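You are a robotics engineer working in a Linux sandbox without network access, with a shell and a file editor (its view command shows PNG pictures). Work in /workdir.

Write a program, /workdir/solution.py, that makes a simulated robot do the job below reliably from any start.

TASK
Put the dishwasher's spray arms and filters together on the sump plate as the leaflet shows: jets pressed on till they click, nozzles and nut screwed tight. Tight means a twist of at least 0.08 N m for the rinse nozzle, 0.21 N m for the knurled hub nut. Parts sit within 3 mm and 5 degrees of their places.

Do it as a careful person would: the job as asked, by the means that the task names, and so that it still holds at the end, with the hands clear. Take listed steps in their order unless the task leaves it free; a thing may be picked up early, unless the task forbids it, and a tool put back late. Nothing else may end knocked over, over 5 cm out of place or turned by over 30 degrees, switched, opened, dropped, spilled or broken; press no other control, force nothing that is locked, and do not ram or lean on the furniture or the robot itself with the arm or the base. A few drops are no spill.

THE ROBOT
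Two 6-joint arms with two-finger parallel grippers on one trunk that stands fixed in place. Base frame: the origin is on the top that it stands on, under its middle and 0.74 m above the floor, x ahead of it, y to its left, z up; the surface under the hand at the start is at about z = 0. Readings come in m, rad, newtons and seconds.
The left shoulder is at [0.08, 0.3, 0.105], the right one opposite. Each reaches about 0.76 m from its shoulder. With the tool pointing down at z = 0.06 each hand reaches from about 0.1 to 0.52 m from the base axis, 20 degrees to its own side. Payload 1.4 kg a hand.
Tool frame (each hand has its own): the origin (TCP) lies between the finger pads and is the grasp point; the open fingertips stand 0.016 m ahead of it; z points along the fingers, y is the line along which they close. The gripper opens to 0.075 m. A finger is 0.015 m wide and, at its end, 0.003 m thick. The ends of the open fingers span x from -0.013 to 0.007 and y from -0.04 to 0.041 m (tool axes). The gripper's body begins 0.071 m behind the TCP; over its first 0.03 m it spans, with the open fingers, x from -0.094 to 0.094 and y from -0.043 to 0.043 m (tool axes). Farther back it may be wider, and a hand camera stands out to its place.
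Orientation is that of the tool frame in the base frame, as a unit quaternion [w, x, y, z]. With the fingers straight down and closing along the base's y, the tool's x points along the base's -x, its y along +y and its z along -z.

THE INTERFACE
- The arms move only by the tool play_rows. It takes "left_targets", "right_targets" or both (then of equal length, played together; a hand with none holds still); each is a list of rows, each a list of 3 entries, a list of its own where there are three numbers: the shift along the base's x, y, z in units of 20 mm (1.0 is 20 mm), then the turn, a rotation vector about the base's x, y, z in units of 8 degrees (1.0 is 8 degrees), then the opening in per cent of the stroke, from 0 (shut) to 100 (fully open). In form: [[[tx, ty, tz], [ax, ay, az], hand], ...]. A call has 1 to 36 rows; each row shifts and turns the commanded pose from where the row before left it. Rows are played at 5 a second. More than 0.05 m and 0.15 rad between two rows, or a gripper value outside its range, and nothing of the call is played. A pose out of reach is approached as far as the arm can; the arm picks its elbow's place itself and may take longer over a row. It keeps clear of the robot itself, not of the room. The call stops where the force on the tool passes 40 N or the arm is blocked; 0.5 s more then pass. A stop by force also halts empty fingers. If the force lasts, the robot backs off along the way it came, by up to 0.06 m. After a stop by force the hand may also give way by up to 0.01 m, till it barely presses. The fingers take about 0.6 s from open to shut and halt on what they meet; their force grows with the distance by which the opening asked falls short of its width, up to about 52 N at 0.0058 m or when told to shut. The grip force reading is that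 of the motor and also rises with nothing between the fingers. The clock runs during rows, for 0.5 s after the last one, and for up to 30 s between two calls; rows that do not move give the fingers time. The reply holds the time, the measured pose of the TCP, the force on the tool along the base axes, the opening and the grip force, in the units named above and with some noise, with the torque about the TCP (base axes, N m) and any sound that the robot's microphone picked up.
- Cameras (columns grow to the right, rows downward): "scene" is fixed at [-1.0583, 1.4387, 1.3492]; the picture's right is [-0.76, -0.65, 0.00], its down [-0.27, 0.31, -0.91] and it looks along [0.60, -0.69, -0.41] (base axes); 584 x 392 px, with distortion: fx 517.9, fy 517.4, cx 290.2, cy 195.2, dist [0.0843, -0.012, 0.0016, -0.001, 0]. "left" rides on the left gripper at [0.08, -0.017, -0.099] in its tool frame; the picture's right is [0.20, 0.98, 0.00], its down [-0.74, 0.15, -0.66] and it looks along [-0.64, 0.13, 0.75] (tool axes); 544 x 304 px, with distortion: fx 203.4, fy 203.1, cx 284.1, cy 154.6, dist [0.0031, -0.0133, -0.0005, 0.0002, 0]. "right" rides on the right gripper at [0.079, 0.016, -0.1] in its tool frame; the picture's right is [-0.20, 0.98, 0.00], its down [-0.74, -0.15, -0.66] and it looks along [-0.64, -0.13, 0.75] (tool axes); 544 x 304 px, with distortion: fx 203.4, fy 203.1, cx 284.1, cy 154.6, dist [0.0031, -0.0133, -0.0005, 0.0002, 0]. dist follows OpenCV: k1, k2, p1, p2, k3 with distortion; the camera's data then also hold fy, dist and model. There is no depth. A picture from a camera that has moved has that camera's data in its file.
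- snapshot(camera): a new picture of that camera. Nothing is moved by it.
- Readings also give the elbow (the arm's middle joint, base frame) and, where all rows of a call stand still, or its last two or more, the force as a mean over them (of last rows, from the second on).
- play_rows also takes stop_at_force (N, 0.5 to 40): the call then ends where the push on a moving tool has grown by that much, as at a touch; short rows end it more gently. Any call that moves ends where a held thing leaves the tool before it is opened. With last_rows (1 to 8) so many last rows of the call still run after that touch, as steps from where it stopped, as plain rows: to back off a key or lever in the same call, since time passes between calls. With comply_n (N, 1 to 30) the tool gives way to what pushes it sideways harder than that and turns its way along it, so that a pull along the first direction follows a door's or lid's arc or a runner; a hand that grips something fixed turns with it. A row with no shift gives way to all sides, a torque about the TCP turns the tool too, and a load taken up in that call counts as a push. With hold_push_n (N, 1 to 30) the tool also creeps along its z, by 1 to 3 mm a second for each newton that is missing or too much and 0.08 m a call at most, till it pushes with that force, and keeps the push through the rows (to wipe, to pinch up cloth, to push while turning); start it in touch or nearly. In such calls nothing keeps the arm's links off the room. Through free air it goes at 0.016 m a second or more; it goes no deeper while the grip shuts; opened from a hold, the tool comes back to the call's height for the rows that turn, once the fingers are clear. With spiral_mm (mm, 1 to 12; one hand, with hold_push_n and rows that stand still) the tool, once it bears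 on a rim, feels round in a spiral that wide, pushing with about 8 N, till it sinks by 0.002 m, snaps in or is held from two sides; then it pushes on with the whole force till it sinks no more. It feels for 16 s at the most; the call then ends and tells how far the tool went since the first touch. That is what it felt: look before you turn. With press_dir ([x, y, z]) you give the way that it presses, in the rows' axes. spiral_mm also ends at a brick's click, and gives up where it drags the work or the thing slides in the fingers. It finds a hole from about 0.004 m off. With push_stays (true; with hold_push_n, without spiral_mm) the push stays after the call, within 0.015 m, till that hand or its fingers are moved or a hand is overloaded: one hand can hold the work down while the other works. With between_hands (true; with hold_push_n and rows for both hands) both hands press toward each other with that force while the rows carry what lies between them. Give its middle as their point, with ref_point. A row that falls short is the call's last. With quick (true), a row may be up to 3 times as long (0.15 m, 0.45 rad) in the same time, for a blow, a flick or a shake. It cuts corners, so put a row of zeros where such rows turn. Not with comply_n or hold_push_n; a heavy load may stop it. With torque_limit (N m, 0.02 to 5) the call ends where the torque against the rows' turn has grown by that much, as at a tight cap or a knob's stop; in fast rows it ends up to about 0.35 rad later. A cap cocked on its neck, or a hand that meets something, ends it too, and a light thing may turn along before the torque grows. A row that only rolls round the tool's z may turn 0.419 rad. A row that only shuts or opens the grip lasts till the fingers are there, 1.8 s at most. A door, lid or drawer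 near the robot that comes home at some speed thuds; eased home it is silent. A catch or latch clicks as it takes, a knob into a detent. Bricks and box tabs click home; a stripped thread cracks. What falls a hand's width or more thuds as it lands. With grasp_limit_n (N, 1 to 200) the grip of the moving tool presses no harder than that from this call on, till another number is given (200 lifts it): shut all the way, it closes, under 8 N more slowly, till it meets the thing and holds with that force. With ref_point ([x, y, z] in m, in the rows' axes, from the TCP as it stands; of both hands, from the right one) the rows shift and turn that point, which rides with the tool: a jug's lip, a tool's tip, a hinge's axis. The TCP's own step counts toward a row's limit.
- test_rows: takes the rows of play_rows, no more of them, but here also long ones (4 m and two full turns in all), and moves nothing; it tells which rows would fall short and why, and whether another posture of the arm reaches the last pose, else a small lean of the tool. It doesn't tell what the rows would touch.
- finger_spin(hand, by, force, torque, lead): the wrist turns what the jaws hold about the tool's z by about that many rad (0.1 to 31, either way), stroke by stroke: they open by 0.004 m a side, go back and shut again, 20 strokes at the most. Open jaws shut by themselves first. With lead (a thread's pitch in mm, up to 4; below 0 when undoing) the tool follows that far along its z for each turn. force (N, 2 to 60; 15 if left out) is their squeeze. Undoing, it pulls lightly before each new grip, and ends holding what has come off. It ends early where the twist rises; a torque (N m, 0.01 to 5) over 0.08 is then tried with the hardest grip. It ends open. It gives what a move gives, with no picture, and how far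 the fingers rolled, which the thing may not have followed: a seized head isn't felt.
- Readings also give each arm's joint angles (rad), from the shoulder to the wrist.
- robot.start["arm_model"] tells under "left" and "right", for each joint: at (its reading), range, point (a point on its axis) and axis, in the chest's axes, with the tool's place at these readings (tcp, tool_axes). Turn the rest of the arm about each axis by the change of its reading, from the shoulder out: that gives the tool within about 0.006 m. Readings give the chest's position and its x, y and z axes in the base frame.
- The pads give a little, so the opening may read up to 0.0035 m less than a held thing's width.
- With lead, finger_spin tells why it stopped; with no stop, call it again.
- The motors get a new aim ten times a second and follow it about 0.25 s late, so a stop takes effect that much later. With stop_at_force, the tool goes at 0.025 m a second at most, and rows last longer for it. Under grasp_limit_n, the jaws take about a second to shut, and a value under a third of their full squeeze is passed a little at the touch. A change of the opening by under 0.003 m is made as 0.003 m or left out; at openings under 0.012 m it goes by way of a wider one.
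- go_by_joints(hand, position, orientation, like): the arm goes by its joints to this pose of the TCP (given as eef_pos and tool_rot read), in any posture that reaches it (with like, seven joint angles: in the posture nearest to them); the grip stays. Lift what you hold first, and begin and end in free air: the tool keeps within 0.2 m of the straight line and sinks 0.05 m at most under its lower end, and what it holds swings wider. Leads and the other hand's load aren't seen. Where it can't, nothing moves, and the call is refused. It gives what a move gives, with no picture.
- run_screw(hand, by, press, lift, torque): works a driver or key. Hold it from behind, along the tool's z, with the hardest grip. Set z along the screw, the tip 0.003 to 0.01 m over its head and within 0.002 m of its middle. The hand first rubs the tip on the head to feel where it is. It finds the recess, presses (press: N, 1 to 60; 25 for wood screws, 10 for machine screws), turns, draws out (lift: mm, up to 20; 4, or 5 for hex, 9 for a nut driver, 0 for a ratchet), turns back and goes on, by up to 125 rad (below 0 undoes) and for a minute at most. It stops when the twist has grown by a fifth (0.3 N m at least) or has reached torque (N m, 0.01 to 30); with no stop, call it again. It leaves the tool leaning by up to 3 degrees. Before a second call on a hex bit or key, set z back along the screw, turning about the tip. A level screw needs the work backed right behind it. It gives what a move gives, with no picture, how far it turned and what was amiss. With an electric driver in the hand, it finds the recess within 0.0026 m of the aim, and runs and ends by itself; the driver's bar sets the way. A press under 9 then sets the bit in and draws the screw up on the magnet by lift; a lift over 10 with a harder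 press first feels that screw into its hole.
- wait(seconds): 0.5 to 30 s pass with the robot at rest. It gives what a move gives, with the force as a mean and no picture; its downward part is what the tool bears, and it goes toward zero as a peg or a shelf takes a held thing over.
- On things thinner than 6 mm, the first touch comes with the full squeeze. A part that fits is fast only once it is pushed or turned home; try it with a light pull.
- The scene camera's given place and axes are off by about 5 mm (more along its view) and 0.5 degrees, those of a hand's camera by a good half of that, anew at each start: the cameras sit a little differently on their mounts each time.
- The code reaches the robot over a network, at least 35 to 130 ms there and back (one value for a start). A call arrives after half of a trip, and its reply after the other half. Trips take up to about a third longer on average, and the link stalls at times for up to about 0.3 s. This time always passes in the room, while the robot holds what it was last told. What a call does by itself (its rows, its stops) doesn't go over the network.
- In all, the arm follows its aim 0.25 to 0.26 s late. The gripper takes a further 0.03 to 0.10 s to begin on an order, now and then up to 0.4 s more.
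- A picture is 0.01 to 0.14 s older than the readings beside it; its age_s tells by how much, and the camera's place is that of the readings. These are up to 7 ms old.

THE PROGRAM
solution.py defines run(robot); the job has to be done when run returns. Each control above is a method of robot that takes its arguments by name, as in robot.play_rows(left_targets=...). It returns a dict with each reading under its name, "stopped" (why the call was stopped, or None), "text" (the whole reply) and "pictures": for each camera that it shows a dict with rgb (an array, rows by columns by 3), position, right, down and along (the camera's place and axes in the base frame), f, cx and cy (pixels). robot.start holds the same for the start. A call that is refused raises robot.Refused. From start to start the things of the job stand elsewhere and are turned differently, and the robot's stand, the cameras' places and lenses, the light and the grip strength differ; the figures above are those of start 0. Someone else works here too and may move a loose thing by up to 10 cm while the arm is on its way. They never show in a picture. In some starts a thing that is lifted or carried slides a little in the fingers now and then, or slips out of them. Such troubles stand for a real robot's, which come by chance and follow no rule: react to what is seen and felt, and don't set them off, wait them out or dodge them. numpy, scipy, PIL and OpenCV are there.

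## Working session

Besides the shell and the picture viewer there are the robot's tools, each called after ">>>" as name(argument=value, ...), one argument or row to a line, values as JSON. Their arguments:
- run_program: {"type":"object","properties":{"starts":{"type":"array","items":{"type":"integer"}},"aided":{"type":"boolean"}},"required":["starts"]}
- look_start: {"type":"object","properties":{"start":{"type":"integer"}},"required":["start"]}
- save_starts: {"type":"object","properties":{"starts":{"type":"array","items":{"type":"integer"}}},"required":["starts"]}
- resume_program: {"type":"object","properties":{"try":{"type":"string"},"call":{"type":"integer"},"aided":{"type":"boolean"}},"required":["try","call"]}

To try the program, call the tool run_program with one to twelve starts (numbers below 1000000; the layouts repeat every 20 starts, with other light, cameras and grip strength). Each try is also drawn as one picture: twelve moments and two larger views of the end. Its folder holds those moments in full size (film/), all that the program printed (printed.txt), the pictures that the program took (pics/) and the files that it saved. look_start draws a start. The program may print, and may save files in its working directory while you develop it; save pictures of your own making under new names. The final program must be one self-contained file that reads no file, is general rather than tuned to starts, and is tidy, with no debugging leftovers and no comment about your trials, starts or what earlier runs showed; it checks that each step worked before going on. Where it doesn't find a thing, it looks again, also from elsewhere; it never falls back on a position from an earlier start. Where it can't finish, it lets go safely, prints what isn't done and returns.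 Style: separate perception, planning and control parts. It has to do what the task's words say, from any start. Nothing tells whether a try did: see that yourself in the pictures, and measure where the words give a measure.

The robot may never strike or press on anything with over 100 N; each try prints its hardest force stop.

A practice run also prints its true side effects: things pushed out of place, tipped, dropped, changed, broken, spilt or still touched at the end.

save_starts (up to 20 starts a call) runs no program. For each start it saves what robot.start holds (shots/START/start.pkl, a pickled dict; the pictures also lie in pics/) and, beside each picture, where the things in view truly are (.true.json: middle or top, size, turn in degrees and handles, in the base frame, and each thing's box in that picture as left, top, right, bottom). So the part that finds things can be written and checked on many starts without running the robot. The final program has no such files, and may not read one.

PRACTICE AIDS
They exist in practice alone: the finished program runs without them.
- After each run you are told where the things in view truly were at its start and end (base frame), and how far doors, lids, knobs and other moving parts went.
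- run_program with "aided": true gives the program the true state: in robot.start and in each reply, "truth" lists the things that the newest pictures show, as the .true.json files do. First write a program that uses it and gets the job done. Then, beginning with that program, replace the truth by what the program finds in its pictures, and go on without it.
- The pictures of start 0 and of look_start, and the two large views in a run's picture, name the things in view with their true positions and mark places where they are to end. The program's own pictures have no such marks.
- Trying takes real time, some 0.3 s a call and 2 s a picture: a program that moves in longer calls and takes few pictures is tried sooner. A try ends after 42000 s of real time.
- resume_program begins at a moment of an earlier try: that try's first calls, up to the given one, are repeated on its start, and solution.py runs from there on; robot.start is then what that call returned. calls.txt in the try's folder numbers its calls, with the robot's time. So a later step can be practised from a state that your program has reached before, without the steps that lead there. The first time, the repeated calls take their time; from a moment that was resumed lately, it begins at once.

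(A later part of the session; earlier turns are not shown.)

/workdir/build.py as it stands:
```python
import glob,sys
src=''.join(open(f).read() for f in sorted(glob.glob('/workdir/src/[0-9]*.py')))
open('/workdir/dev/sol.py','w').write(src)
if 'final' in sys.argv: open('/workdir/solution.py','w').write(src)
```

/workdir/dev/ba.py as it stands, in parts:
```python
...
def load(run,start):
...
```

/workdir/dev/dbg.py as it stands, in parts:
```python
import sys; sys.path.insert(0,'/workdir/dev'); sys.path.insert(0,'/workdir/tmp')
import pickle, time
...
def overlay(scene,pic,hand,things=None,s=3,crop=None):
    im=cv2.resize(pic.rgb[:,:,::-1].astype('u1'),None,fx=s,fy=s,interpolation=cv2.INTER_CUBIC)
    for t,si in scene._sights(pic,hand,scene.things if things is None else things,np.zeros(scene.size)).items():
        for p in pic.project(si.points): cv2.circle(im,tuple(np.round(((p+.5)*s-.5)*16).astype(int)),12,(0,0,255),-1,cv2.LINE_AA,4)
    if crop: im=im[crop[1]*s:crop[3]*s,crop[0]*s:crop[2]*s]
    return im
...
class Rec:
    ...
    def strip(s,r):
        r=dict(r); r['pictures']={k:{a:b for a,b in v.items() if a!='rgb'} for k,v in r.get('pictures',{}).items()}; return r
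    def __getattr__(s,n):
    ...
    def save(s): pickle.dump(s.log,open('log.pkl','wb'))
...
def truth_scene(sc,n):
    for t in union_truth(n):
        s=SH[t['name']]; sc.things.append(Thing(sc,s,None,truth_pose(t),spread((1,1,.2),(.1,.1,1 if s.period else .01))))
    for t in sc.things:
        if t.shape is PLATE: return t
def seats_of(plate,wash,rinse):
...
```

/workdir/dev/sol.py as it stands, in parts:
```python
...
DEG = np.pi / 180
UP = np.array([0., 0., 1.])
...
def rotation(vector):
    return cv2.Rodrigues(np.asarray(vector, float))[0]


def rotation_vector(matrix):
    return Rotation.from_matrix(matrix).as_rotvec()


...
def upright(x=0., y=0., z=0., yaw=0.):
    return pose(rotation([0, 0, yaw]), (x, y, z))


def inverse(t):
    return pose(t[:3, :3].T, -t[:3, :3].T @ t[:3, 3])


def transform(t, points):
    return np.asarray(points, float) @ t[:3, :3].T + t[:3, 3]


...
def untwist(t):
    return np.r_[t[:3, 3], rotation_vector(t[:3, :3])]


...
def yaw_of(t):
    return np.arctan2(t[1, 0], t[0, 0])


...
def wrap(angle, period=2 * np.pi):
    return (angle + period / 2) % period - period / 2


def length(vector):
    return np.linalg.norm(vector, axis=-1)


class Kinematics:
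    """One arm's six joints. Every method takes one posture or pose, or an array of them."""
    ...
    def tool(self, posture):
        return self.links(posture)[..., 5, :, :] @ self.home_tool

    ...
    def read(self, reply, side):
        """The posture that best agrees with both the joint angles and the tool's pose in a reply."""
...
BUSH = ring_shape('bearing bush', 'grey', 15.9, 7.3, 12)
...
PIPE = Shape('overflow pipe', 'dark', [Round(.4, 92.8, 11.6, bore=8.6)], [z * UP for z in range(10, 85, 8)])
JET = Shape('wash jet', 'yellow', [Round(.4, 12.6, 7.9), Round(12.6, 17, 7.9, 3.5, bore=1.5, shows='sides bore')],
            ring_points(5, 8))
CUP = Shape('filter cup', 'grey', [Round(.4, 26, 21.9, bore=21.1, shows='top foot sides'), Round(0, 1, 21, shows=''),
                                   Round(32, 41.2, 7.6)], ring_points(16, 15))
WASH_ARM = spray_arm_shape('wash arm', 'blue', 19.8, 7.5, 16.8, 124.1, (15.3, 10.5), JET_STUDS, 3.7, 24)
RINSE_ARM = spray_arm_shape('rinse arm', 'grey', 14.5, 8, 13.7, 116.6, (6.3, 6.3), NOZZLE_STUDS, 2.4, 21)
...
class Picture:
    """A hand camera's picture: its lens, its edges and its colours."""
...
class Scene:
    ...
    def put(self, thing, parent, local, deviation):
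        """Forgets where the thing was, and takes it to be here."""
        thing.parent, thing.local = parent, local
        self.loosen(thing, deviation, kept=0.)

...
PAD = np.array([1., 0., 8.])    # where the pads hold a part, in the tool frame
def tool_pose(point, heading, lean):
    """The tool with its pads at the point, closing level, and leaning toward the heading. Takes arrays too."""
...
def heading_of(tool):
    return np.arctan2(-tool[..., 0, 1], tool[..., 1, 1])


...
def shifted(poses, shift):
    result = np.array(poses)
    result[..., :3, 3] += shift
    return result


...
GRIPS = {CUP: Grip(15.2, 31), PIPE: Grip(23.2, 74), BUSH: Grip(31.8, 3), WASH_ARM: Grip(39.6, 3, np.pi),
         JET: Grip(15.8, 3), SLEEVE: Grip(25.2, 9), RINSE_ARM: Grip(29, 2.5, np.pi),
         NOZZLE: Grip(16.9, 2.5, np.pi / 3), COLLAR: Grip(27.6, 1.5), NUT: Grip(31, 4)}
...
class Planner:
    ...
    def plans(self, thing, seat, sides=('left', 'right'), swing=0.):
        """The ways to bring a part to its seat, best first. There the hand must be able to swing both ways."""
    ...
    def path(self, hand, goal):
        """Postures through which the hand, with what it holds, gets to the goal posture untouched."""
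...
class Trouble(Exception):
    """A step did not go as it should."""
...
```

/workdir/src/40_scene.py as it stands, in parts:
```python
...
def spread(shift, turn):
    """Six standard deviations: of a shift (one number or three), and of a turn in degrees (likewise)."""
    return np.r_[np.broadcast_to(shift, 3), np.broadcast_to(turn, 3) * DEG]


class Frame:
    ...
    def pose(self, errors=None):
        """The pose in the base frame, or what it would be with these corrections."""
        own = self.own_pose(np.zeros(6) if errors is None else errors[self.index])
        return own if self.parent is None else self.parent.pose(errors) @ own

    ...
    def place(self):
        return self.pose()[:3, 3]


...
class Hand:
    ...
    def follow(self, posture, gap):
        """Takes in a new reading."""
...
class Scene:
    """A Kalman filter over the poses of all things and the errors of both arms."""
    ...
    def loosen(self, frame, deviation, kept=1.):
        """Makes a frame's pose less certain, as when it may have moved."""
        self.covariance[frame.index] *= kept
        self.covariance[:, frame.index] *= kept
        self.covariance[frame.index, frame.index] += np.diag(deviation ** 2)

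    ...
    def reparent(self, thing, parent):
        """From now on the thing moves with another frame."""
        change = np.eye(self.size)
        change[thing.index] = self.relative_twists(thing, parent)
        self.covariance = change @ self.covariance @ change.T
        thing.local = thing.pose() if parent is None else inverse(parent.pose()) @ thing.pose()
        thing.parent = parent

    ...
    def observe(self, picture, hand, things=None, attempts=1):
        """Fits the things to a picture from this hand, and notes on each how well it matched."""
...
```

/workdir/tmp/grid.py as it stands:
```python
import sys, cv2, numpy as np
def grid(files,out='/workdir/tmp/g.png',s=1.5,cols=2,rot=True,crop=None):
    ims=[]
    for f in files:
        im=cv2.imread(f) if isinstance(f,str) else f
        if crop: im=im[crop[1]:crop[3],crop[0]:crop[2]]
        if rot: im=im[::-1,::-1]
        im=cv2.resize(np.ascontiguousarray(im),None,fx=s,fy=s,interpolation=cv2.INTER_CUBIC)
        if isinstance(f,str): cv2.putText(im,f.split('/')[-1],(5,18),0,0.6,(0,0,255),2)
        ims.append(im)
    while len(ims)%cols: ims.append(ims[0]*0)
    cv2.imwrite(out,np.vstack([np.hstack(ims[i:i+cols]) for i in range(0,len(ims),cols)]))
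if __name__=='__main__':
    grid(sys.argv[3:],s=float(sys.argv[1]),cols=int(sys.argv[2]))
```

>>> run_program(
  starts=[1],
  aided=true,
)

```text
start 1: the program ran to its end; ended at 389 s after 104 calls; force stops 0; side effects: none; picture: runs/009_start1/film.png
truly, at the start (base frame, m): sump plate middle [0.32, -0.02, 0.07], turned -90.0 degrees; filter cup middle [0.45, 0.345, 0.025], turned -90.0 degrees; filter cup middle [0.445, -0.335, 0.025], turned -90.0 degrees; overflow pipe middle [0.445, -0.402, 0.051], turned -90.0 degrees; bearing bush middle [0.388, 0.368, 0.01], turned -90.0 degrees; wash arm middle [0.35, 0.228, 0.017], turned 0.0 degrees; spacer sleeve middle [0.377, 0.276, 0.016], turned 1.0 degrees; rinse arm middle [0.35, -0.265, 0.015], turned 0.0 degrees; top collar middle [0.342, -0.317, 0.008], turned -54.0 degrees; knurled hub nut middle [0.36, -0.404, 0.012], turned -90.0 degrees; wash jet middle [0.242, 0.37, 0.013], turned -90.0 degrees; wash jet middle [0.242, 0.315, 0.013], turned -90.0 degrees; wash jet middle [0.288, 0.37, 0.013], turned -90.0 degrees; wash jet middle [0.288, 0.315, 0.013], turned -90.0 degrees; wash jet middle [0.334, 0.37, 0.013], turned -90.0 degrees; wash jet middle [0.334, 0.315, 0.013], turned -90.0 degrees
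truly, at the end (base frame, m): sump plate middle [0.32, -0.02, 0.07], turned -90.0 degrees; filter cup middle [0.45, 0.345, 0.025], turned -90.0 degrees; filter cup middle [0.445, -0.335, 0.025], turned -90.0 degrees; overflow pipe middle [0.445, -0.402, 0.051], turned -90.0 degrees; bearing bush middle [0.388, 0.368, 0.01], turned -90.0 degrees; wash arm middle [0.35, 0.228, 0.017], turned 0.0 degrees; spacer sleeve middle [0.377, 0.276, 0.016], turned 1.0 degrees; rinse arm middle [0.35, -0.265, 0.015], turned 0.0 degrees; top collar middle [0.342, -0.317, 0.008], turned -54.0 degrees; knurled hub nut middle [0.36, -0.404, 0.012], turned -90.0 degrees; wash jet middle [0.242, 0.37, 0.013], turned -90.0 degrees; wash jet middle [0.242, 0.315, 0.013], turned -90.0 degrees; wash jet middle [0.288, 0.37, 0.013], turned -90.0 degrees; wash jet middle [0.288, 0.315, 0.013], turned -90.0 degrees; wash jet middle [0.334, 0.37, 0.013], turned -90.0 degrees; wash jet middle [0.334, 0.315, 0.013], turned -90.0 degrees
.14 -2.57 -0.09  1.89 -1.46  0.98] [-0.66  0.46  0.56]
right dith3 [ 2.52 -1.34  1.81 -0.36 -1.21 -0.6 ] [-0.48  0.71 -0.19]
right dith3 [ 1.06  2.13 -1.73 -0.16 -2.24  1.4 ] [ 0.4   0.77 -0.01]
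right dith3 [ 1.75 -1.13 -2.28  1.55 -2.02  2.42] [-0.09  0.86  0.83]
right lead [-1.42 -1.49 -3.44  3.08 -1.13 -1.11] [ 0.14 -0.02  1.08]
right lead [ 3.73  1.18 -2.05  2.97 -2.09  3.15] [-0.84  0.78  0.35]
right lead [ 2.19 -0.64  0.01  0.03  2.15  3.76] [-0.13  0.14  0.1 ]
right lead [ 2.43  7.87 -3.05  0.9  -1.22  1.75] [ 0.05  0.91 -0.5 ]
right dith1 [ 3.83  2.27 -2.27  6.1   1.3   2.84] [-1.08 -0.09  0.3 ]
right dith1 [ 7.34 -0.84 -1.8   1.65  2.12  4.82] [-0.61  0.94  0.58]
right dith1 [ 1.64  4.23 -1.39  2.84  0.03  5.02] [-0.57  0.2  -0.26]
right dith1 [ 2.89 -1.54 -0.93  3.37  0.18  4.5 ] [-0.87  0.17  0.52]
right dith2 [ 6.71  3.49 -2.79  3.12  4.14  6.47] [-0.5   0.58  0.19]
right dith2 [ 7.21 -2.11 -0.84  2.91  1.05  1.95] [-1.09  0.65  0.58]
right dith2 [ 4.42  3.56 -2.73  8.29  0.07  4.54] [-1.63 -0.03  0.28]
right dith2 [ 4.63  2.63 -4.2   4.22  3.58  1.62] [-0.14  0.24  0.66]
right dith3 [ 6.45  0.33 -4.12  5.05  2.43  4.7 ] [-0.68  0.62  1.02]
right dith3 [ 1.07  2.76 -3.65  2.46  0.92  1.42] [0.2  0.27 0.47]
right dith3 [ 4.75  3.44 -4.98  5.02 -1.49  0.19] [-0.6   0.9   0.73]
right dith3 [ 7.84  3.78 -1.7   3.17  2.76  9.66] [-1.05  0.85 -0.1 ]
right lead [  2.12   6.28 -11.07   9.15  -2.17  -1.83] [-0.11  1.01  0.99]
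right lead [ 1.35  0.29 -3.99  6.31  1.64  1.86] [-0.77 -0.14  0.75]
right lead [-2.24  1.38 -4.36  3.67 -0.41  3.11] [ 0.27 -0.43  0.71]
right lead [-0.23  2.12 -7.44  6.02 -2.52  0.81] [-0.11  0.38  1.3 ]
right dith1 [ 0.73  3.36 -4.63  7.75 -0.1   2.42] [-0.8  -0.02 -0.04]
right dith1 [ 1.67  4.4  -8.18  8.73 -0.91  0.14] [-0.51  0.5   0.69]
right dith1 [ 1.66  5.77 -6.57  8.13  3.49  3.05] [-0.27 -0.05 -0.18]
right dith1 [ 3.14  3.66 -6.87  7.71  0.66  2.81] [-0.7   0.76  0.57]
right dith2 [ 1.19  5.07 -6.7   8.25  0.36 -1.45] [-0.4   0.08  0.03]
right dith2 [ 2.1   2.5  -6.78  6.12 -2.74 -0.33] [-0.54  0.96  0.98]
right dith2 [ 2.13  6.61 -6.64  5.52  1.13 -0.37] [ 0.17  0.62 -0.26]
right dith2 [ 3.44  1.55 -4.61  7.19  0.7   0.38] [-1.12  0.5   0.52]
right dith3 [ 1.58  2.77 -7.78  7.12 -3.82  0.95] [-0.59  1.01  1.15]
right dith3 [ 1.41  2.15 -5.91  7.83 -2.07  0.57] [-0.92  0.43  0.71]
right dith3 [ 1.68 -1.66 -1.09  4.77 -2.04 -1.11] [-1.33  0.22  0.54]
right dith3 [ 2.83  2.87 -6.53  4.96  1.53  0.02] [-0.07  0.68  0.85]
```

```bash
cd /workdir; cat > tmp/k2.py <<'EOF'
import sys; sys.path.insert(0,'dev')
from dbg import *
import glob
d=sorted(glob.glob('runs/*'))[-1]; log=pickle.load(open(d+'/log.pkl','rb')); D=pickle.load(open(d+'/fr.pkl','rb'))
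for mode in dict.fromkeys(x[2] for x in D):
    R=[];P=[];print(mode)
    for key in dict.fromkeys(x[:2] for x in D):
        K=Kinematics(log[0][2],key[0]); X=[x for x in D if x[:2]==key and x[2]==mode]
        e=np.array([x[4]-x[3] for x in X])*1e3; p=np.array([K.tool(x[4])[:3,3]-K.tool(x[3])[:3,3] for x in X])
        print('  ',key[0],e.mean(0),p.mean(0)); R.append(e-e.mean(0)); P.append(p-p.mean(0))
    print('   sd',np.vstack(R).std(0)*1.15,np.vstack(P).std(0)*1.15)
EOF
python3 tmp/k2.py
```

```text
lead
   left [ 0.64  1.12  0.58  5.02 -1.5   1.87] [-1.33 -0.27 -0.5 ]
   left [ 7.22 -0.6   5.03  2.22 -0.06  7.53] [-2.39 -0.19 -1.01]
   left [ 2.37 -6.67  6.51  4.53  0.82  2.51] [-2.81  0.69 -0.34]
   right [ 0.88  0.07 -0.88  0.33 -0.01  0.88] [0.07 0.27 0.21]
   right [ 1.73  1.73 -2.13  1.75 -0.57  1.89] [-0.19  0.45  0.26]
   right [ 0.25  2.52 -6.71  6.29 -0.86  0.99] [-0.18  0.2   0.94]
   sd [1.97 3.72 2.73 1.65 2.04 2.16] [0.61 0.5  0.65]
dith1
   left [ 1.34  0.44  3.16  0.84  0.91 -0.13] [-0.84 -0.03 -0.97]
   left [ 5.9  -1.29  2.57  1.16  1.19  5.85] [-1.38 -0.32 -0.37]
   left [ 5.66 -8.12  8.23  1.21  2.73  3.72] [-2.87 -0.16 -0.22]
   right [ 0.48 -0.65  3.26 -0.9  -0.7   1.39] [-0.52  0.21 -0.71]
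   right [ 3.93  1.03 -1.6   3.49  0.91  4.3 ] [-0.78  0.31  0.29]
   right [ 1.8   4.3  -6.56  8.08  0.78  2.1 ] [-0.57  0.3   0.26]
   sd [1.68 1.67 1.09 1.61 1.78 1.39] [0.45 0.38 0.41]
dith2
   left [ 2.14 -0.66  5.82 -0.46  0.21  0.33] [-1.2  -0.3  -1.41]
   left [ 8.96 -1.8   6.09  1.79  2.89  9.35] [-2.45 -0.02 -1.08]
   left [ 4.39 -7.14  6.87  2.18  2.9   3.56] [-2.58  0.18 -0.15]
   right [ 2.78 -0.93  1.15  1.27 -1.66  2.26] [-0.75  0.94 -0.13]
   right [ 5.74  1.89 -2.64  4.63  2.21  3.64] [-0.84  0.36  0.43]
   right [ 2.21  3.93 -6.18  6.77 -0.14 -0.44] [-0.47  0.54  0.32]
   sd [1.23 2.39 1.67 1.62 1.37 1.73] [0.6  0.43 0.44]
dith3
   left [ 2.82 -3.53  4.25  2.    1.1   1.33] [-1.62 -0.28 -0.4 ]
   left [ 8.64 -5.28  7.2   2.87  1.67  7.36] [-2.93  0.25 -0.78]
   left [ 6.71 -5.54  5.17  4.12  3.6   4.77] [-2.91 -0.39 -0.22]
   right [ 1.62 -0.73 -0.57  0.73 -1.73  1.05] [-0.21  0.7   0.3 ]
   right [ 5.03  2.58 -3.61  3.92  1.16  3.99] [-0.53  0.66  0.53]
   right [ 1.88  1.53 -5.33  6.17 -1.6   0.11] [-0.73  0.59  0.81]
   sd [1.77 1.85 1.93 1.58 1.64 2.45] [0.44 0.32 0.37]
```

```bash
cd /workdir
cat > src/70_control.py <<'EOF'


# ======================================================================== control

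class Link:
    """The robot's interface. Every reading that comes back is passed on to the scene."""

    def __init__(self, robot, scene):
        self.robot, self.scene, self.reply = robot, scene, None
        self._take(robot.start)

    def _take(self, reply):
        self.reply = reply
        for side, hand in self.scene.hands.items():
            hand.follow(hand.kinematics.read(reply, side), 1000 * reply[side + '_finger_gap'])

    def call(self, name, **arguments):
        self._take(getattr(self.robot, name)(**arguments))
        return self.reply

    def picture(self, side):
        return Picture(self.robot.snapshot(camera=side)['pictures'][side])


class Arm:
    """Moves one arm, leading each joint by as much as its friction holds it back."""

    FRICTION = np.array([3, 7, 6, 3.5, 3.5, 3]) / 1000
    STIFFNESS = .95     # newtons for each millimetre that the command lies beyond a touch
    STROKE = 75.

    def __init__(self, link, side):
        self.link, self.side, self.hand = link, side, link.scene.hands[side]
        self.kinematics = self.hand.kinematics
        self.command, self.opening = self.kinematics.tool(self.posture), self.STROKE

    @property
    def posture(self):
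        return self.hand.joints.posture

    @property
    def tool(self):
        return self.hand.tool.pose()

    @property
    def force(self):
        return np.array(self.link.reply[self.side + '_wrist_force'])

    def _send(self, commands, **options):
        """Plays one row for each commanded pose."""
        for first in range(0, len(commands), 36):
            tools = [self.command, *commands[first:first + 36]]
            rows = [[((b[:3, 3] - a[:3, 3]) / 20).tolist(),
                     (rotation_vector(b[:3, :3] @ a[:3, :3].T) / (8 * DEG)).tolist(), self.opening / self.STROKE * 100]
                    for a, b in zip(tools, tools[1:])]
            self.command = tools[-1]
            reply = self.link.call('play_rows', **{self.side + '_targets': rows}, **options)
            if reply['stopped']:
                self.command = self.kinematics.tool(self.posture)
                raise Trouble('the %s arm %s' % (self.side, reply['stopped']))
        return reply

    def play(self, postures, learn=.5, **options):
        """Commands these postures, and returns how far the tool ends from where friction alone would leave it.

        Of that miss, the share `learn` is put down to the command not being where it was thought to be.
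        """
        expected = self.posture
        for posture in postures:
            expected = expected.clip(posture - self.FRICTION, posture + self.FRICTION)
        self._send(list(self.kinematics.tool(np.array(postures))), **options)
        expected, reached = self.kinematics.tool(np.array([expected, self.posture]))
        shift, turn = reached[:3, 3] - expected[:3, 3], rotation_vector(reached[:3, :3] @ expected[:3, :3].T)
        self.command = pose(rotation(np.max(learn) * turn) @ self.command[:3, :3], self.command[:3, 3] + learn * shift)
        return shift

    def _led(self, posture, start):
        return posture + self.FRICTION * np.clip((posture - start) / .0015, -1, 1)

    def travel(self, postures, stride=35.):
        """Passes through the postures and eases into the last."""
        commands = [self.posture]
        for posture in postures:
            start, end = commands[-1], self._led(posture, commands[-1])
            tools = self.kinematics.tool(np.linspace(start, end, 9))
            shift = length(np.diff(tools[:, :3, 3], axis=0)).max() * 8
            turn = length(rotation_vector(tools[1:, :3, :3] @ np.swapaxes(tools[:-1, :3, :3], 1, 2))).max() * 8
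            commands += list(np.linspace(start, end, int(max(shift / stride, turn / .125)) + 2)[1:])
        last, before = commands.pop(), commands[-1]
        self.play(commands[1:] + [before + share * (last - before) for share in (.65, .92, 1)], learn=.7)

    def posture_for(self, goal):
        posture, margin = self.hand.posture_for(goal, self.posture)
        if margin < 0:
            raise Trouble('the %s arm cannot reach far enough' % self.side)
        return posture

    def glide(self, goal, stride=8., learn=.5, **options):
        """Moves the tool straight to the goal; returns the miss as `play` does."""
        start = self.tool
        turn, shift = rotation_vector(goal[:3, :3] @ start[:3, :3].T), goal[:3, 3] - start[:3, 3]
        count = int(max(length(shift) / stride, length(turn) / .1)) + 1
        postures = [self.posture] + [
            self.posture_for(pose(rotation(share * turn) @ start[:3, :3], start[:3, 3] + share * shift))
            for share in np.linspace(0, 1, count + 1)[1:]]
        commands = [self._led(posture, postures[max(0, i - 3)]) for i, posture in enumerate(postures)]
        return self.play(commands[1:] + commands[-1:], learn, **options)

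    def settle(self, goal, tolerance=.4, tries=6):
        """Brings the pads to within the tolerance of the goal, sideways, and about twice that in height."""
        for _ in range(tries):
            miss = transform(self.tool, PAD) - transform(goal, PAD)
            turn = length(rotation_vector(goal[:3, :3] @ self.tool[:3, :3].T))
            if length(miss * [1, 1, .4]) < tolerance and turn < 1.5 * tolerance * DEG:
                break
            self.glide(goal)

    def open(self, gap):
        self.opening = min(gap, self.STROKE)
        self._send([self.command] * 2)

    def shut(self, force=200):
        self.opening = 0.
        self._send([self.command] * 3, grasp_limit_n=force)
EOF
cat > src/80_job.py <<'EOF'


# ======================================================================== the job

class Job:
    def __init__(self, robot):
        self.scene = Scene(robot.start)
        self.link, self.planner = Link(robot, self.scene), Planner(self.scene)
        self.arms = {side: Arm(self.link, side) for side in self.scene.hands}
        for side, hand in self.scene.hands.items():
            self.scene.observe(Picture(robot.start['pictures'][side]), hand, [hand.fingers])

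    def look(self, arm, attempts=1):
        picture = self.link.picture(arm.side)
        self.scene.observe(picture, arm.hand, self.scene.things + [arm.hand.fingers], attempts)
        return picture

    def go(self, arm, goal):
        posture, margin = arm.hand.posture_for(goal)
        if margin < 0:
            raise Trouble('the %s arm cannot reach far enough' % arm.side)
        arm.travel(self.planner.path(arm.hand, posture))

    def park(self, arm):
        outward = np.sign(arm.kinematics.base[1])
        self.go(arm, tool_pose(arm.kinematics.base + [130, 150 * outward, 120], 50 * DEG * outward, 20 * DEG))

    def take(self, thing, plan):
        arm, grip = self.arms[plan.side], GRIPS[thing.shape]
        turn = plan.taking - yaw_of(thing.pose())

        def grasp(rise=0.):
            heading = yaw_of(thing.pose()) + turn if grip.period else plan.taking
            return shifted(grip.tools(thing.pose(), heading, plan.lean), rise * UP)

        above = thing.shape.height - grip.tips + 6
        arm.open(grip.width + 14)
        self.go(arm, grasp(30))
        self.look(arm)
        arm.glide(grasp(above))
        self.look(arm)
        arm.glide(grasp())
        arm.settle(grasp(), .8)
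        arm.shut()
        self.scene.loosen(thing, spread((1, 1, 0), (0, 0, 3 * bool(grip.period))))
        self.look(arm)
        self.scene.reparent(thing, arm.hand.tool)
        arm.glide(shifted(arm.tool, 28 * UP))

    def holding(self, arm, thing, seat, heading, rise):
        """The tool's pose at which the part that it holds stands upright above its seat."""
        where = shifted(seat.pose(), rise * UP)
        turn = heading - heading_of(where @ inverse(thing.local))
        period = np.pi if thing.shape.reach > 50 else 0
        return where @ upright(yaw=turn - (wrap(turn, period) if period else 0)) @ inverse(thing.local)
EOF
python3 build.py
cat >> dev/dbg.py <<'EOF'
def tell(job,thing,ref=None):
    """estimate vs truth of the nearest thing of that name in the last reply"""
    T=[t for t in job.link.robot.log[-1][2].get('truth',[]) if t['name']==thing.shape.name]
    if not T: return 'no truth'
    t=min(T,key=lambda t:length(np.array(t['centre'][:2])*1e3-thing.place[:2]))
    return 'true %s z%s yaw %s tilt %s'%(np.array(t['centre'][:2])*1e3,np.array(t['foot_top_z'])*1e3,t['yaw'],t['tilt'])
def sounds(r):
    known=('t:','left_','right_','chest','head')
    return [l for l in r['text'].split('\n') if not l.startswith(known)]
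def save_state(job,name):
    robot=job.link.robot; job.link.robot=None
    pickle.dump((job,len(robot.log)),open(name+'.pkl','wb')); job.link.robot=robot
EOF
cat > solution.py <<'EOF'
import sys; sys.path.insert(0,'/workdir/dev')
from dbg import *
def run(robot):
    rec=Rec(robot); job=Job(rec); sc=job.scene; plate=truth_scene(sc,1); cnt=[0]
    look0=job.look
    def look(arm,attempts=1):
        p=look0(arm,attempts); cnt[0]+=1; cv2.imwrite('o%03d.jpg'%cnt[0],overlay(sc,p,arm.hand,sc.things+[arm.hand.fingers],2)[::-1,::-1]); return p
    job.look=look
    one=lambda s:[t for t in sc.things if t.shape is s and t.parent is None]
    try:
        for side,sg in (('left',1),('right',-1)):
            A=job.arms[side]
            for p,h,l in (((260,300,175),0,15),((230,170,185),-35,15),((300,120,190),-60,20)):
                A.travel([A.hand.posture_for(tool_pose(np.array(p)*[1,sg,1],h*sg*DEG,l*DEG))[0]]); job.look(A,3)
                print(side,[round(t.fit,2) for t in sc.things if t.seen>.3],A.hand.joints.offsets/DEG)
            job.park(A)
        for seat in seats_of(plate,one(WASH_ARM)[0],one(RINSE_ARM)[0])[:6]:
            c=sorted(one(seat.shape),key=lambda t:length(t.place-seat.pose()[:3,3]))[0]
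            plan=job.planner.plans(c,seat)[0]; A=job.arms[plan.side]
            job.take(c,plan); print(c.shape.name,'call',len(rec.log),'pic',cnt[0],'gap',A.hand.gap,'fit',round(c.fit,2),'held',transform(inverse(A.tool),c.place))
            G=lambda rise: job.holding(A,c,seat,plan.fitting,rise)
            job.go(A,G(seat.entry+12)); job.look(A); A.glide(G(seat.entry+3)); job.look(A); A.settle(G(seat.entry+3))
            print('  est',c.place,tell(job,c),'plate',plate.place,tell(job,plate),round(c.fit,2),round(plate.fit,2))
            rise=seat.entry+3; low=8 if c.shape is BUSH else -8
            while rise>low:
                rise=max(low,rise-(4 if c.shape is not BUSH and c.shape is not WASH_ARM or rise>seat.entry-26 else 12))
                m=A.glide(G(rise),4,learn=0)
                print('   rise',rise,'at',c.place-seat.pose()[:3,3],'F',A.force,tell(job,c)[-28:],sounds(job.link.reply))
                if m[2]>7: break
            if c.shape is JET:
                for k in range(6):
                    A._send([shifted(A.command,-4*UP)]*2); print('   press',c.place-seat.pose()[:3,3],'F',A.force,tell(job,c)[-28:],sounds(job.link.reply))
                    if sounds(job.link.reply): break
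            A.glide(A.tool,learn=0)
            A.open(GRIPS[c.shape].width+10); sc.put(c,seat.on,seat.local,spread((.7,.7,1),(1,1,3)))
            sc.loosen(plate,spread((.5,.5,0),(0,0,.2)))
            A.glide(G0:=shifted(A.tool,min(seat.entry+15,25)*UP)); job.look(A)
            print('  placed',untwist(c.local)*[1,1,1,57,57,57],round(c.fit,2),tell(job,c),sounds(job.link.reply))
            if c.shape in (CUP,PIPE): job.park(A)
    finally: rec.save()
EOF
```

```text
(no output)
```

>>> run_program(
  starts=[1],
  aided=true,
)

```text
start 1: the program crashed; ended at 219 s after 168 calls; force stops 0; side effects: none; picture: runs/010_start1/film.png
truly, at the start (base frame, m): sump plate middle [0.32, -0.02, 0.07], turned -90.0 degrees; filter cup middle [0.45, 0.345, 0.025], turned -90.0 degrees; filter cup middle [0.445, -0.335, 0.025], turned -90.0 degrees; overflow pipe middle [0.445, -0.402, 0.051], turned -90.0 degrees; bearing bush middle [0.388, 0.368, 0.01], turned -90.0 degrees; wash arm middle [0.35, 0.228, 0.017], turned 0.0 degrees; spacer sleeve middle [0.377, 0.276, 0.016], turned 1.0 degrees; rinse arm middle [0.35, -0.265, 0.015], turned 0.0 degrees; top collar middle [0.342, -0.317, 0.008], turned -54.0 degrees; knurled hub nut middle [0.36, -0.404, 0.012], turned -90.0 degrees; wash jet middle [0.242, 0.37, 0.013], turned -90.0 degrees; wash jet middle [0.242, 0.315, 0.013], turned -90.0 degrees; wash jet middle [0.288, 0.37, 0.013], turned -90.0 degrees; wash jet middle [0.288, 0.315, 0.013], turned -90.0 degrees; wash jet middle [0.334, 0.37, 0.013], turned -90.0 degrees; wash jet middle [0.334, 0.315, 0.013], turned -90.0 degrees
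truly, at the end (base frame, m): sump plate middle [0.32, -0.02, 0.07], turned -90.0 degrees; filter cup middle [0.285, 0.052, 0.029], turned -89.0 degrees; filter cup middle [0.285, -0.092, 0.029], turned -90.0 degrees; overflow pipe middle [0.377, -0.152, 0.055], turned -45.0 degrees; wash arm middle [0.32, -0.02, 0.077], turned -90.0 degrees; spacer sleeve middle [0.377, 0.276, 0.016], turned 1.0 degrees; rinse arm middle [0.35, -0.265, 0.015], turned 0.0 degrees; top collar middle [0.342, -0.317, 0.008], turned -54.0 degrees; knurled hub nut middle [0.36, -0.404, 0.012], turned -90.0 degrees; wash jet middle [0.242, 0.315, 0.013], turned -90.0 degrees; wash jet middle [0.288, 0.315, 0.013], turned -90.0 degrees; wash jet middle [0.334, 0.315, 0.013], turned -90.0 degrees; rinse nozzle middle [0.245, -0.342, 0.013], turned -90.0 degrees; rinse nozzle middle [0.245, -0.402, 0.013], turned -90.0 degrees; rinse nozzle middle [0.3, -0.342, 0.013], turned -90.0 degrees; rinse nozzle middle [0.3, -0.402, 0.013], turned -90.0 degrees
-90.0 tilt 0 ["left joints allow a turn about the tool's z of: [1.222, -2.967]"]
   rise 58.0 at [-0.01  0.29 57.06] F [ 2.8 -1.8  0.7] [121. 148.] yaw -90.0 tilt 0 ["left joints allow a turn about the tool's z of: [1.222, -2.967]"]
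   rise 54.0 at [ 1.35 -0.26 55.79] F [ 3.4 -3.2  1.4] [120. 146.] yaw -90.0 tilt 1 ["left joints allow a turn about the tool's z of: [1.222, -2.967]"]
   rise 50.0 at [ 0.7  -0.12 53.29] F [ 1.9 -1.8  0.5] [117. 144.] yaw -90.0 tilt 1 ["left joints allow a turn about the tool's z of: [1.222, -2.967]"]
   rise 46.0 at [ 1.75  0.42 46.09] F [ 1.3 -0.8 -0.4] [110. 137.] yaw -90.0 tilt 1 ["left joints allow a turn about the tool's z of: [1.222, -2.967]"]
   rise 34.0 at [ 0.66 -0.57 36.23] F [ 3.1 -2.2  0.4] [100. 126.] yaw -90.0 tilt 1 ["left joints allow a turn about the tool's z of: [1.222, -2.967]"]
   rise 22.0 at [ 2.11  0.61 20.64] F [ 0.6 -0.1  0.5] [ 85. 111.] yaw -90.0 tilt 0 ["left joints allow a turn about the tool's z of: [1.222, -2.967]"]
   rise 10.0 at [ 0.57 -0.22  9.71] F [ 2.6 -2.   0.9] [ 74. 100.] yaw -90.0 tilt 0 ["left joints allow a turn about the tool's z of: [1.222, -2.793]"]
   rise -2.0 at [1.22 0.32 0.74] F [0.9 0.  0.2]  z[65. 91.] yaw -90.0 tilt 1 ["left joints allow a turn about the tool's z of: [1.222, -2.793]"]
   rise -8 at [ 0.97 -0.47 -0.16] F [ 2.2 -1.5  4.1]  z[64. 90.] yaw -90.0 tilt 1 ["left joints allow a turn about the tool's z of: [1.222, -2.793]"]
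  placed [ 0.16  0.42 64.02 -0.36 -0.32 89.29] 0.46 true [320. -20.] z[64. 90.] yaw -90.0 tilt 0 ["left joints allow a turn about the tool's z of: [1.222, -2.967]"]
Traceback (most recent call last):
  File "solution.py", line 20, in run
    job.take(c,plan); print(c.shape.name,'call',len(rec.log),'pic',cnt[0],'gap',A.hand.gap,'fit',round(c.fit,2),'held',transform(inverse(A.tool),c.place))
    ~~~~~~~~^^^^^^^^
  File "/workdir/dev/sol.py", line 1172, in take
    self.go(arm, grasp(30))
    ~~~~~~~^^^^^^^^^^^^^^^^
  File "/workdir/dev/sol.py", line 1156, in go
    arm.travel(self.planner.path(arm.hand, posture))
               ~~~~~~~~~~~~~~~~~^^^^^^^^^^^^^^^^^^^
  File "/workdir/dev/sol.py", line 1006, in path
    raise Trouble('there is no free way for the %s hand' % hand.side)
sol.Trouble: there is no free way for the left hand
```

```bash
cd /workdir; cat runs/010_start1/printed.txt | cut -c1-200
```

```text
left [np.float64(0.52), np.float64(0.42), np.float64(0.54), np.float64(0.56), np.float64(0.59), np.float64(0.59), np.float64(0.68), np.float64(0.5), np.float64(0.49)] [-0.02 -0.07 -0.29 -2.92  1.28 -0
left [np.float64(0.49), np.float64(0.54), np.float64(0.54), np.float64(0.49), np.float64(0.59), np.float64(0.37), np.float64(0.4), np.float64(0.26), np.float64(0.58), np.float64(0.62), np.float64(0.68
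left [np.float64(0.46), np.float64(0.24), np.float64(0.32)] [ 0.2   0.14 -0.33 -2.95  1.39  0.44]
right [np.float64(0.45), np.float64(0.42), np.float64(0.53), np.float64(0.42), np.float64(0.61), np.float64(0.37)] [-0.21  0.11  0.05  0.72 -1.99  0.87]
right [np.float64(0.5), np.float64(0.45), np.float64(0.59), np.float64(0.33), np.float64(0.43), np.float64(0.34), np.float64(0.4), np.float64(0.68), np.float64(0.43), np.float64(0.42), np.float64(0.43
right [np.float64(0.47), np.float64(0.31), np.float64(0.4), np.float64(0.33), np.float64(0.2), np.float64(0.22), np.float64(0.25)] [-0.03  0.26  0.01  1.39 -2.08  1.27]
filter cup call 24 pic 9 gap 15.0 fit 0.45 held [ 4.68  0.14 44.85]
  est [285.82  51.28  23.19] true [287.  52.] z[23. 66.] yaw -89.0 tilt 0 plate [319.52 -20.23   0.42] true [320. -20.] z[  0. 139.] yaw -90.0 tilt 0 0.49 0.33
   rise 12 at [ 0.25 -0.56 13.49] F [-0.1 -0.4  0. ]  z[21. 63.] yaw -89.0 tilt 0 ["left joints allow a turn about the tool's z of: [2.967, -1.222]"]
   rise 8 at [-2.05  0.05  7.13] F [-1.7  1.5 -1.7]  z[14. 57.] yaw -89.0 tilt 1 ["left joints allow a turn about the tool's z of: [2.967, -1.222]"]
   rise 4 at [-1.4   0.08  5.29] F [-1.  -0.7  0.7]  z[12. 55.] yaw -89.0 tilt 0 ["left joints allow a turn about the tool's z of: [2.967, -1.222]"]
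   rise 0 at [-1.58 -0.23  0.97] F [-0.5 -1.7  0. ]  z[ 8. 50.] yaw -89.0 tilt 0 ["left joints allow a turn about the tool's z of: [2.967, -1.222]"]
   rise -4 at [-1.49 -0.41  0.77] F [ 1.6 -2.4  4.9]  z[ 8. 50.] yaw -89.0 tilt 0 ["left joints allow a turn about the tool's z of: [2.967, -1.222]"]
   rise -8 at [-1.56 -0.5   0.7 ] F [ 1.  -1.1  5.9]  z[ 8. 50.] yaw -89.0 tilt 0 ["left joints allow a turn about the tool's z of: [2.967, -1.222]"]
  placed [-33.53  71.52   6.4   -0.22  -0.5    0.1 ] 0.43 true [285.  52.] z[ 8. 50.] yaw -89.0 tilt 0 ["left joints allow a turn about the tool's z of: [2.967, -1.222]"]
filter cup call 51 pic 15 gap 14.7 fit 0.45 held [ 4.91 -0.28 43.29]
  est [286.84 -91.86  22.85] true [286. -92.] z[23. 65.] yaw -90.0 tilt 0 plate [319.88 -20.28   0.49] true [320. -20.] z[  0. 139.] yaw -90.0 tilt 0 0.48 0.44
   rise 12 at [-0.18  0.24 11.7 ] F [1.  1.3 0.1]  z[19. 62.] yaw -90.0 tilt 0 ["right joints allow a turn about the tool's z of: [1.396, -2.793]"]
   rise 8 at [-0.88 -0.22  9.16] F [ 0.1  0.7 -0.2]  z[17. 59.] yaw -90.0 tilt 0 ["right joints allow a turn about the tool's z of: [1.396, -2.967]"]
   rise 4 at [-0.89 -0.22  5.92] F [-1.4  0.4 -0.2]  z[13. 56.] yaw -90.0 tilt 1 ["right joints allow a turn about the tool's z of: [1.396, -2.793]"]
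   rise 0 at [-1.02  0.18  2.08] F [ 0.  -0.4  0. ]  z[ 9. 52.] yaw -90.0 tilt 1 ["right joints allow a turn about the tool's z of: [1.396, -2.967]"]
   rise -4 at [-0.87  0.11  0.46] F [-1.2  0.8  2.7]  z[ 8. 51.] yaw -90.0 tilt 1 ["right joints allow a turn about the tool's z of: [1.396, -2.967]"]
   rise -8 at [-0.86  0.06  0.4 ] F [0.9 1.5 5.5]  z[ 8. 51.] yaw -90.0 tilt 1 ["right joints allow a turn about the tool's z of: [1.396, -2.967]"]
  placed [-33.18 -71.31   5.04   0.78   0.38  -0.17] 0.33 true [285. -92.] z[ 8. 50.] yaw -90.0 tilt 0 ["right joints allow a turn about the tool's z of: [1.396, -2.793]"]
overflow pipe call 78 pic 21 gap 22.2 fit 0.46 held [14.25  0.31 85.49]
  est [ 378.59 -152.13   30.01] true [ 378. -153.] z[ 31. 124.] yaw -45.0 tilt 0 plate [320.07 -19.76   0.51] true [320. -20.] z[  0. 139.] yaw -90.0 tilt 0 0.47 0.46
   rise 19 at [ 0.82  0.22 19.86] F [1.3 0.  0.6] [ 28. 121.] yaw -45.0 tilt 0 ["right joints allow a turn about the tool's z of: [2.269, -1.92]"]
   rise 15 at [-0.09 -0.03 14.33] F [1.9 0.6 0. ] [ 22. 115.] yaw -45.0 tilt 0 ["right joints allow a turn about the tool's z of: [2.269, -1.92]"]
   rise 11 at [-0.33  0.12 11.09] F [0.8 1.1 0.3] [ 19. 112.] yaw -45.0 tilt 0 ["right joints allow a turn about the tool's z of: [2.269, -1.92]"]
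   rise 7 at [-0.17 -0.12  7.06] F [1.2 1.4 0.7] [ 15. 108.] yaw -45.0 tilt 0 ["right joints allow a turn about the tool's z of: [2.269, -1.92]"]
   rise 3 at [-0.56  0.37  3.46] F [0.9 1.  0.3] [ 11. 104.] yaw -45.0 tilt 1 ["right joints allow a turn about the tool's z of: [2.269, -1.92]"]
   rise -1 at [-0.13  0.08  0.28] F [-0.1 -1.2  0.8] [  8. 101.] yaw -45.0 tilt 1 ["right joints allow a turn about the tool's z of: [2.269, -1.92]"]
   rise -5 at [-0.17 -0.09  0.2 ] F [2.1 1.  5.6] [  8. 101.] yaw -45.0 tilt 1 ["right joints allow a turn about the tool's z of: [2.269, -1.92]"]
   rise -8 at [-0.49  0.97  0.15] F [1.4 1.  5.7] [  8. 101.] yaw -45.0 tilt 1 ["right joints allow a turn about the tool's z of: [2.269, -1.92]"]
  placed [  57.52 -132.17    6.63   -0.42    0.37   -0.08] 0.49 true [ 377. -152.] z[  8. 101.] yaw -45.0 tilt 0 ["right joints allow a turn about the tool's z of: [2.269, -1.92]"]
bearing bush call 108 pic 27 gap 29.7 fit 0.37 held [ 4.39 -0.06 16.92]
  est [319.52 -20.2  141.76] true [319. -21.] z[142. 154.] yaw -151.0 tilt 0 plate [319.88 -19.48   0.49] true [320. -20.] z[  0. 139.] yaw -90.0 tilt 0 0.51 0.38
   rise 86.0 at [ 0.16 -0.07 85.86] F [ 3.2 -2.1  1.9] 138. 151.] yaw -151.0 tilt 0 ["left joints allow a turn about the tool's z of: [2.094, -2.094]"]
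   rise 82.0 at [-0.46  0.61 82.65] F [ 0.1 -0.4  1.3] 135. 147.] yaw -151.0 tilt 0 ["left joints allow a turn about the tool's z of: [2.094, -2.094]"]
   rise 78.0 at [-0.31  0.16 78.28] F [ 2.5 -1.8  0.7] 131. 143.] yaw -151.0 tilt 0 ["left joints allow a turn about the tool's z of: [2.094, -2.094]"]
   rise 74.0 at [-0.88 -0.1  74.6 ] F [ 1.6 -2.3  1.3] 127. 139.] yaw -151.0 tilt 0 ["left joints allow a turn about the tool's z of: [2.094, -2.094]"]
   rise 70.0 at [-0.15  0.49 69.88] F [ 1.7 -3.9  0.7] 122. 134.] yaw -151.0 tilt 0 ["left joints allow a turn about the tool's z of: [2.094, -2.094]"]
   rise 66.0 at [-0.41 -0.39 67.8 ] F [ 3.2 -2.9  2.2] 120. 132.] yaw -151.0 tilt 0 ["left joints allow a turn about the tool's z of: [2.094, -2.094]"]
   rise 62.0 at [ 1.41  0.54 63.03] F [ 1.3 -0.8  0. ] 116. 128.] yaw -151.0 tilt 0 ["left joints allow a turn about the tool's z of: [2.094, -2.094]"]
   rise 58.0 at [ 0.11 -0.3  59.69] F [ 2.3 -2.   1.6] 112. 124.] yaw -151.0 tilt 0 ["left joints allow a turn about the tool's z of: [2.094, -2.094]"]
   rise 46.0 at [ 0.4  -0.25 45.82] F [ 2.  -3.2  0.1]  98. 110.] yaw -151.0 tilt 0 ["left joints allow a turn about the tool's z of: [2.094, -2.094]"]
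   rise 34.0 at [ 0.81 -0.08 35.32] F [ 3.3 -1.5  0.9]  87. 100.] yaw -151.0 tilt 0 ["left joints allow a turn about the tool's z of: [2.094, -2.094]"]
   rise 22.0 at [ 0.31 -0.54 23.89] F [ 1.9 -2.2  1.6] z[76. 88.] yaw -151.0 tilt 0 ["left joints allow a turn about the tool's z of: [2.094, -2.094]"]
   rise 10.0 at [ 1.07 -0.07 12.3 ] F [-0.2 -1.6  1.7] z[64. 77.] yaw -151.0 tilt 1 ["left joints allow a turn about the tool's z of: [2.094, -2.094]"]
   rise 8 at [ 0.14 -0.77 11.53] F [0.  0.1 1.4] z[64. 76.] yaw -151.0 tilt 1 ["left joints allow a turn about the tool's z of: [2.094, -2.094]"]
  placed [ 0.3  -0.28 51.15 -0.38  0.12 -0.16] 0.5 true [320. -20.] z[52. 64.] yaw -151.0 tilt 0 ["left joints allow a turn about the tool's z of: [2.094, -2.094]"]
wash arm call 145 pic 33 gap 37.5 fit 0.43 held [ 3.99  0.   17.53]
  est [319.69 -20.28 142.85] true [318. -21.] z[143. 169.] yaw -90.0 tilt 0 plate [319.5  -20.1    0.49] true [320. -20.] z[  0. 139.] yaw -90.0 tilt 0 0.42 0.33
   rise 74.0 at [-0.64  0.18 74.37] F [ 2.1 -2.   0.1] [138. 165.] yaw -90.0 tilt 0 ["left joints allow a turn about the tool's z of: [1.222, -2.967]"]
   rise 70.0 at [ 0.02  0.9  68.38] F [ 2.5 -2.7  0.9] [132. 160.] yaw -90.0 tilt 0 ["left joints allow a turn about the tool's z of: [1.222, -2.967]"]
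   rise 66.0 at [-0.25  0.34 63.94] F [ 1.8 -2.9  0.5] [127. 155.] yaw -90.0 tilt 0 ["left joints allow a turn about the tool's z of: [1.222, -2.967]"]
   rise 62.0 at [-0.39  0.73 60.41] F [ 4.3 -3.8  1.6] [124. 151.] yaw -90.0 tilt 0 ["left joints allow a turn about the tool's z of: [1.222, -2.967]"]
   rise 58.0 at [-0.01  0.29 57.06] F [ 2.8 -1.8  0.7] [121. 148.] yaw -90.0 tilt 0 ["left joints allow a turn about the tool's z of: [1.222, -2.967]"]
   rise 54.0 at [ 1.35 -0.26 55.79] F [ 3.4 -3.2  1.4] [120. 146.] yaw -90.0 tilt 1 ["left joints allow a turn about the tool's z of: [1.222, -2.967]"]
   rise 50.0 at [ 0.7  -0.12 53.29] F [ 1.9 -1.8  0.5] [117. 144.] yaw -90.0 tilt 1 ["left joints allow a turn about the tool's z of: [1.222, -2.967]"]
   rise 46.0 at [ 1.75  0.42 46.09] F [ 1.3 -0.8 -0.4] [110. 137.] yaw -90.0 tilt 1 ["left joints allow a turn about the tool's z of: [1.222, -2.967]"]
   rise 34.0 at [ 0.66 -0.57 36.23] F [ 3.1 -2.2  0.4] [100. 126.] yaw -90.0 tilt 1 ["left joints allow a turn about the tool's z of: [1.222, -2.967]"]
   rise 22.0 at [ 2.11  0.61 20.64] F [ 0.6 -0.1  0.5] [ 85. 111.] yaw -90.0 tilt 0 ["left joints allow a turn about the tool's z of: [1.222, -2.967]"]
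   rise 10.0 at [ 0.57 -0.22  9.71] F [ 2.6 -2.   0.9] [ 74. 100.] yaw -90.0 tilt 0 ["left joints allow a turn about the tool's z of: [1.222, -2.793]"]
   rise -2.0 at [1.22 0.32 0.74] F [0.9 0.  0.2]  z[65. 91.] yaw -90.0 tilt 1 ["left joints allow a turn about the tool's z of: [1.222, -2.793]"]
   rise -8 at [ 0.97 -0.47 -0.16] F [ 2.2 -1.5  4.1]  z[64. 90.] yaw -90.0 tilt 1 ["left joints allow a turn about the tool's z of: [1.222, -2.793]"]
  placed [ 0.16  0.42 64.02 -0.36 -0.32 89.29] 0.46 true [320. -20.] z[64. 90.] yaw -90.0 tilt 0 ["left joints allow a turn about the tool's z of: [1.222, -2.967]"]
Traceback (most recent call last):
  File "solution.py", line 20, in run
    job.take(c,plan); print(c.shape.name,'call',len(rec.log),'pic',cnt[0],'gap',A.hand.gap,'fit',round(c.fit,2),'held',transform(inverse(A.tool),c.place))
    ~~~~~~~~^^^^^^^^
  File "/workdir/dev/sol.py", line 1172, in take
    self.go(arm, grasp(30))
    ~~~~~~~^^^^^^^^^^^^^^^^
  File "/workdir/dev/sol.py", line 1156, in go
    arm.travel(self.planner.path(arm.hand, posture))
               ~~~~~~~~~~~~~~~~~^^^^^^^^^^^^^^^^^^^
  File "/workdir/dev/sol.py", line 1006, in path
    raise Trouble('there is no free way for the %s hand' % hand.side)
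sol.Trouble: there is no free way for the left hand
```

```bash
cd /workdir; python3 - <<'EOF'
import sys; sys.path.insert(0,'tmp')
from grid import grid
grid(['runs/010_start1/o%03d.jpg'%i for i in (9,11,27,29,35,36)],s=0.85,cols=2,rot=False)
EOF
tail -3 runs/010_start1/calls.txt | cut -c1-200; head -4 runs/010_start1/calls.txt | cut -c1-200
```

```text
166 217.1 s play_rows
167 217.1 s snapshot
168 218.9 s play_rows
1 2.3 s play_rows
2 2.4 s snapshot
3 5.2 s play_rows
4 5.2 s snapshot
```

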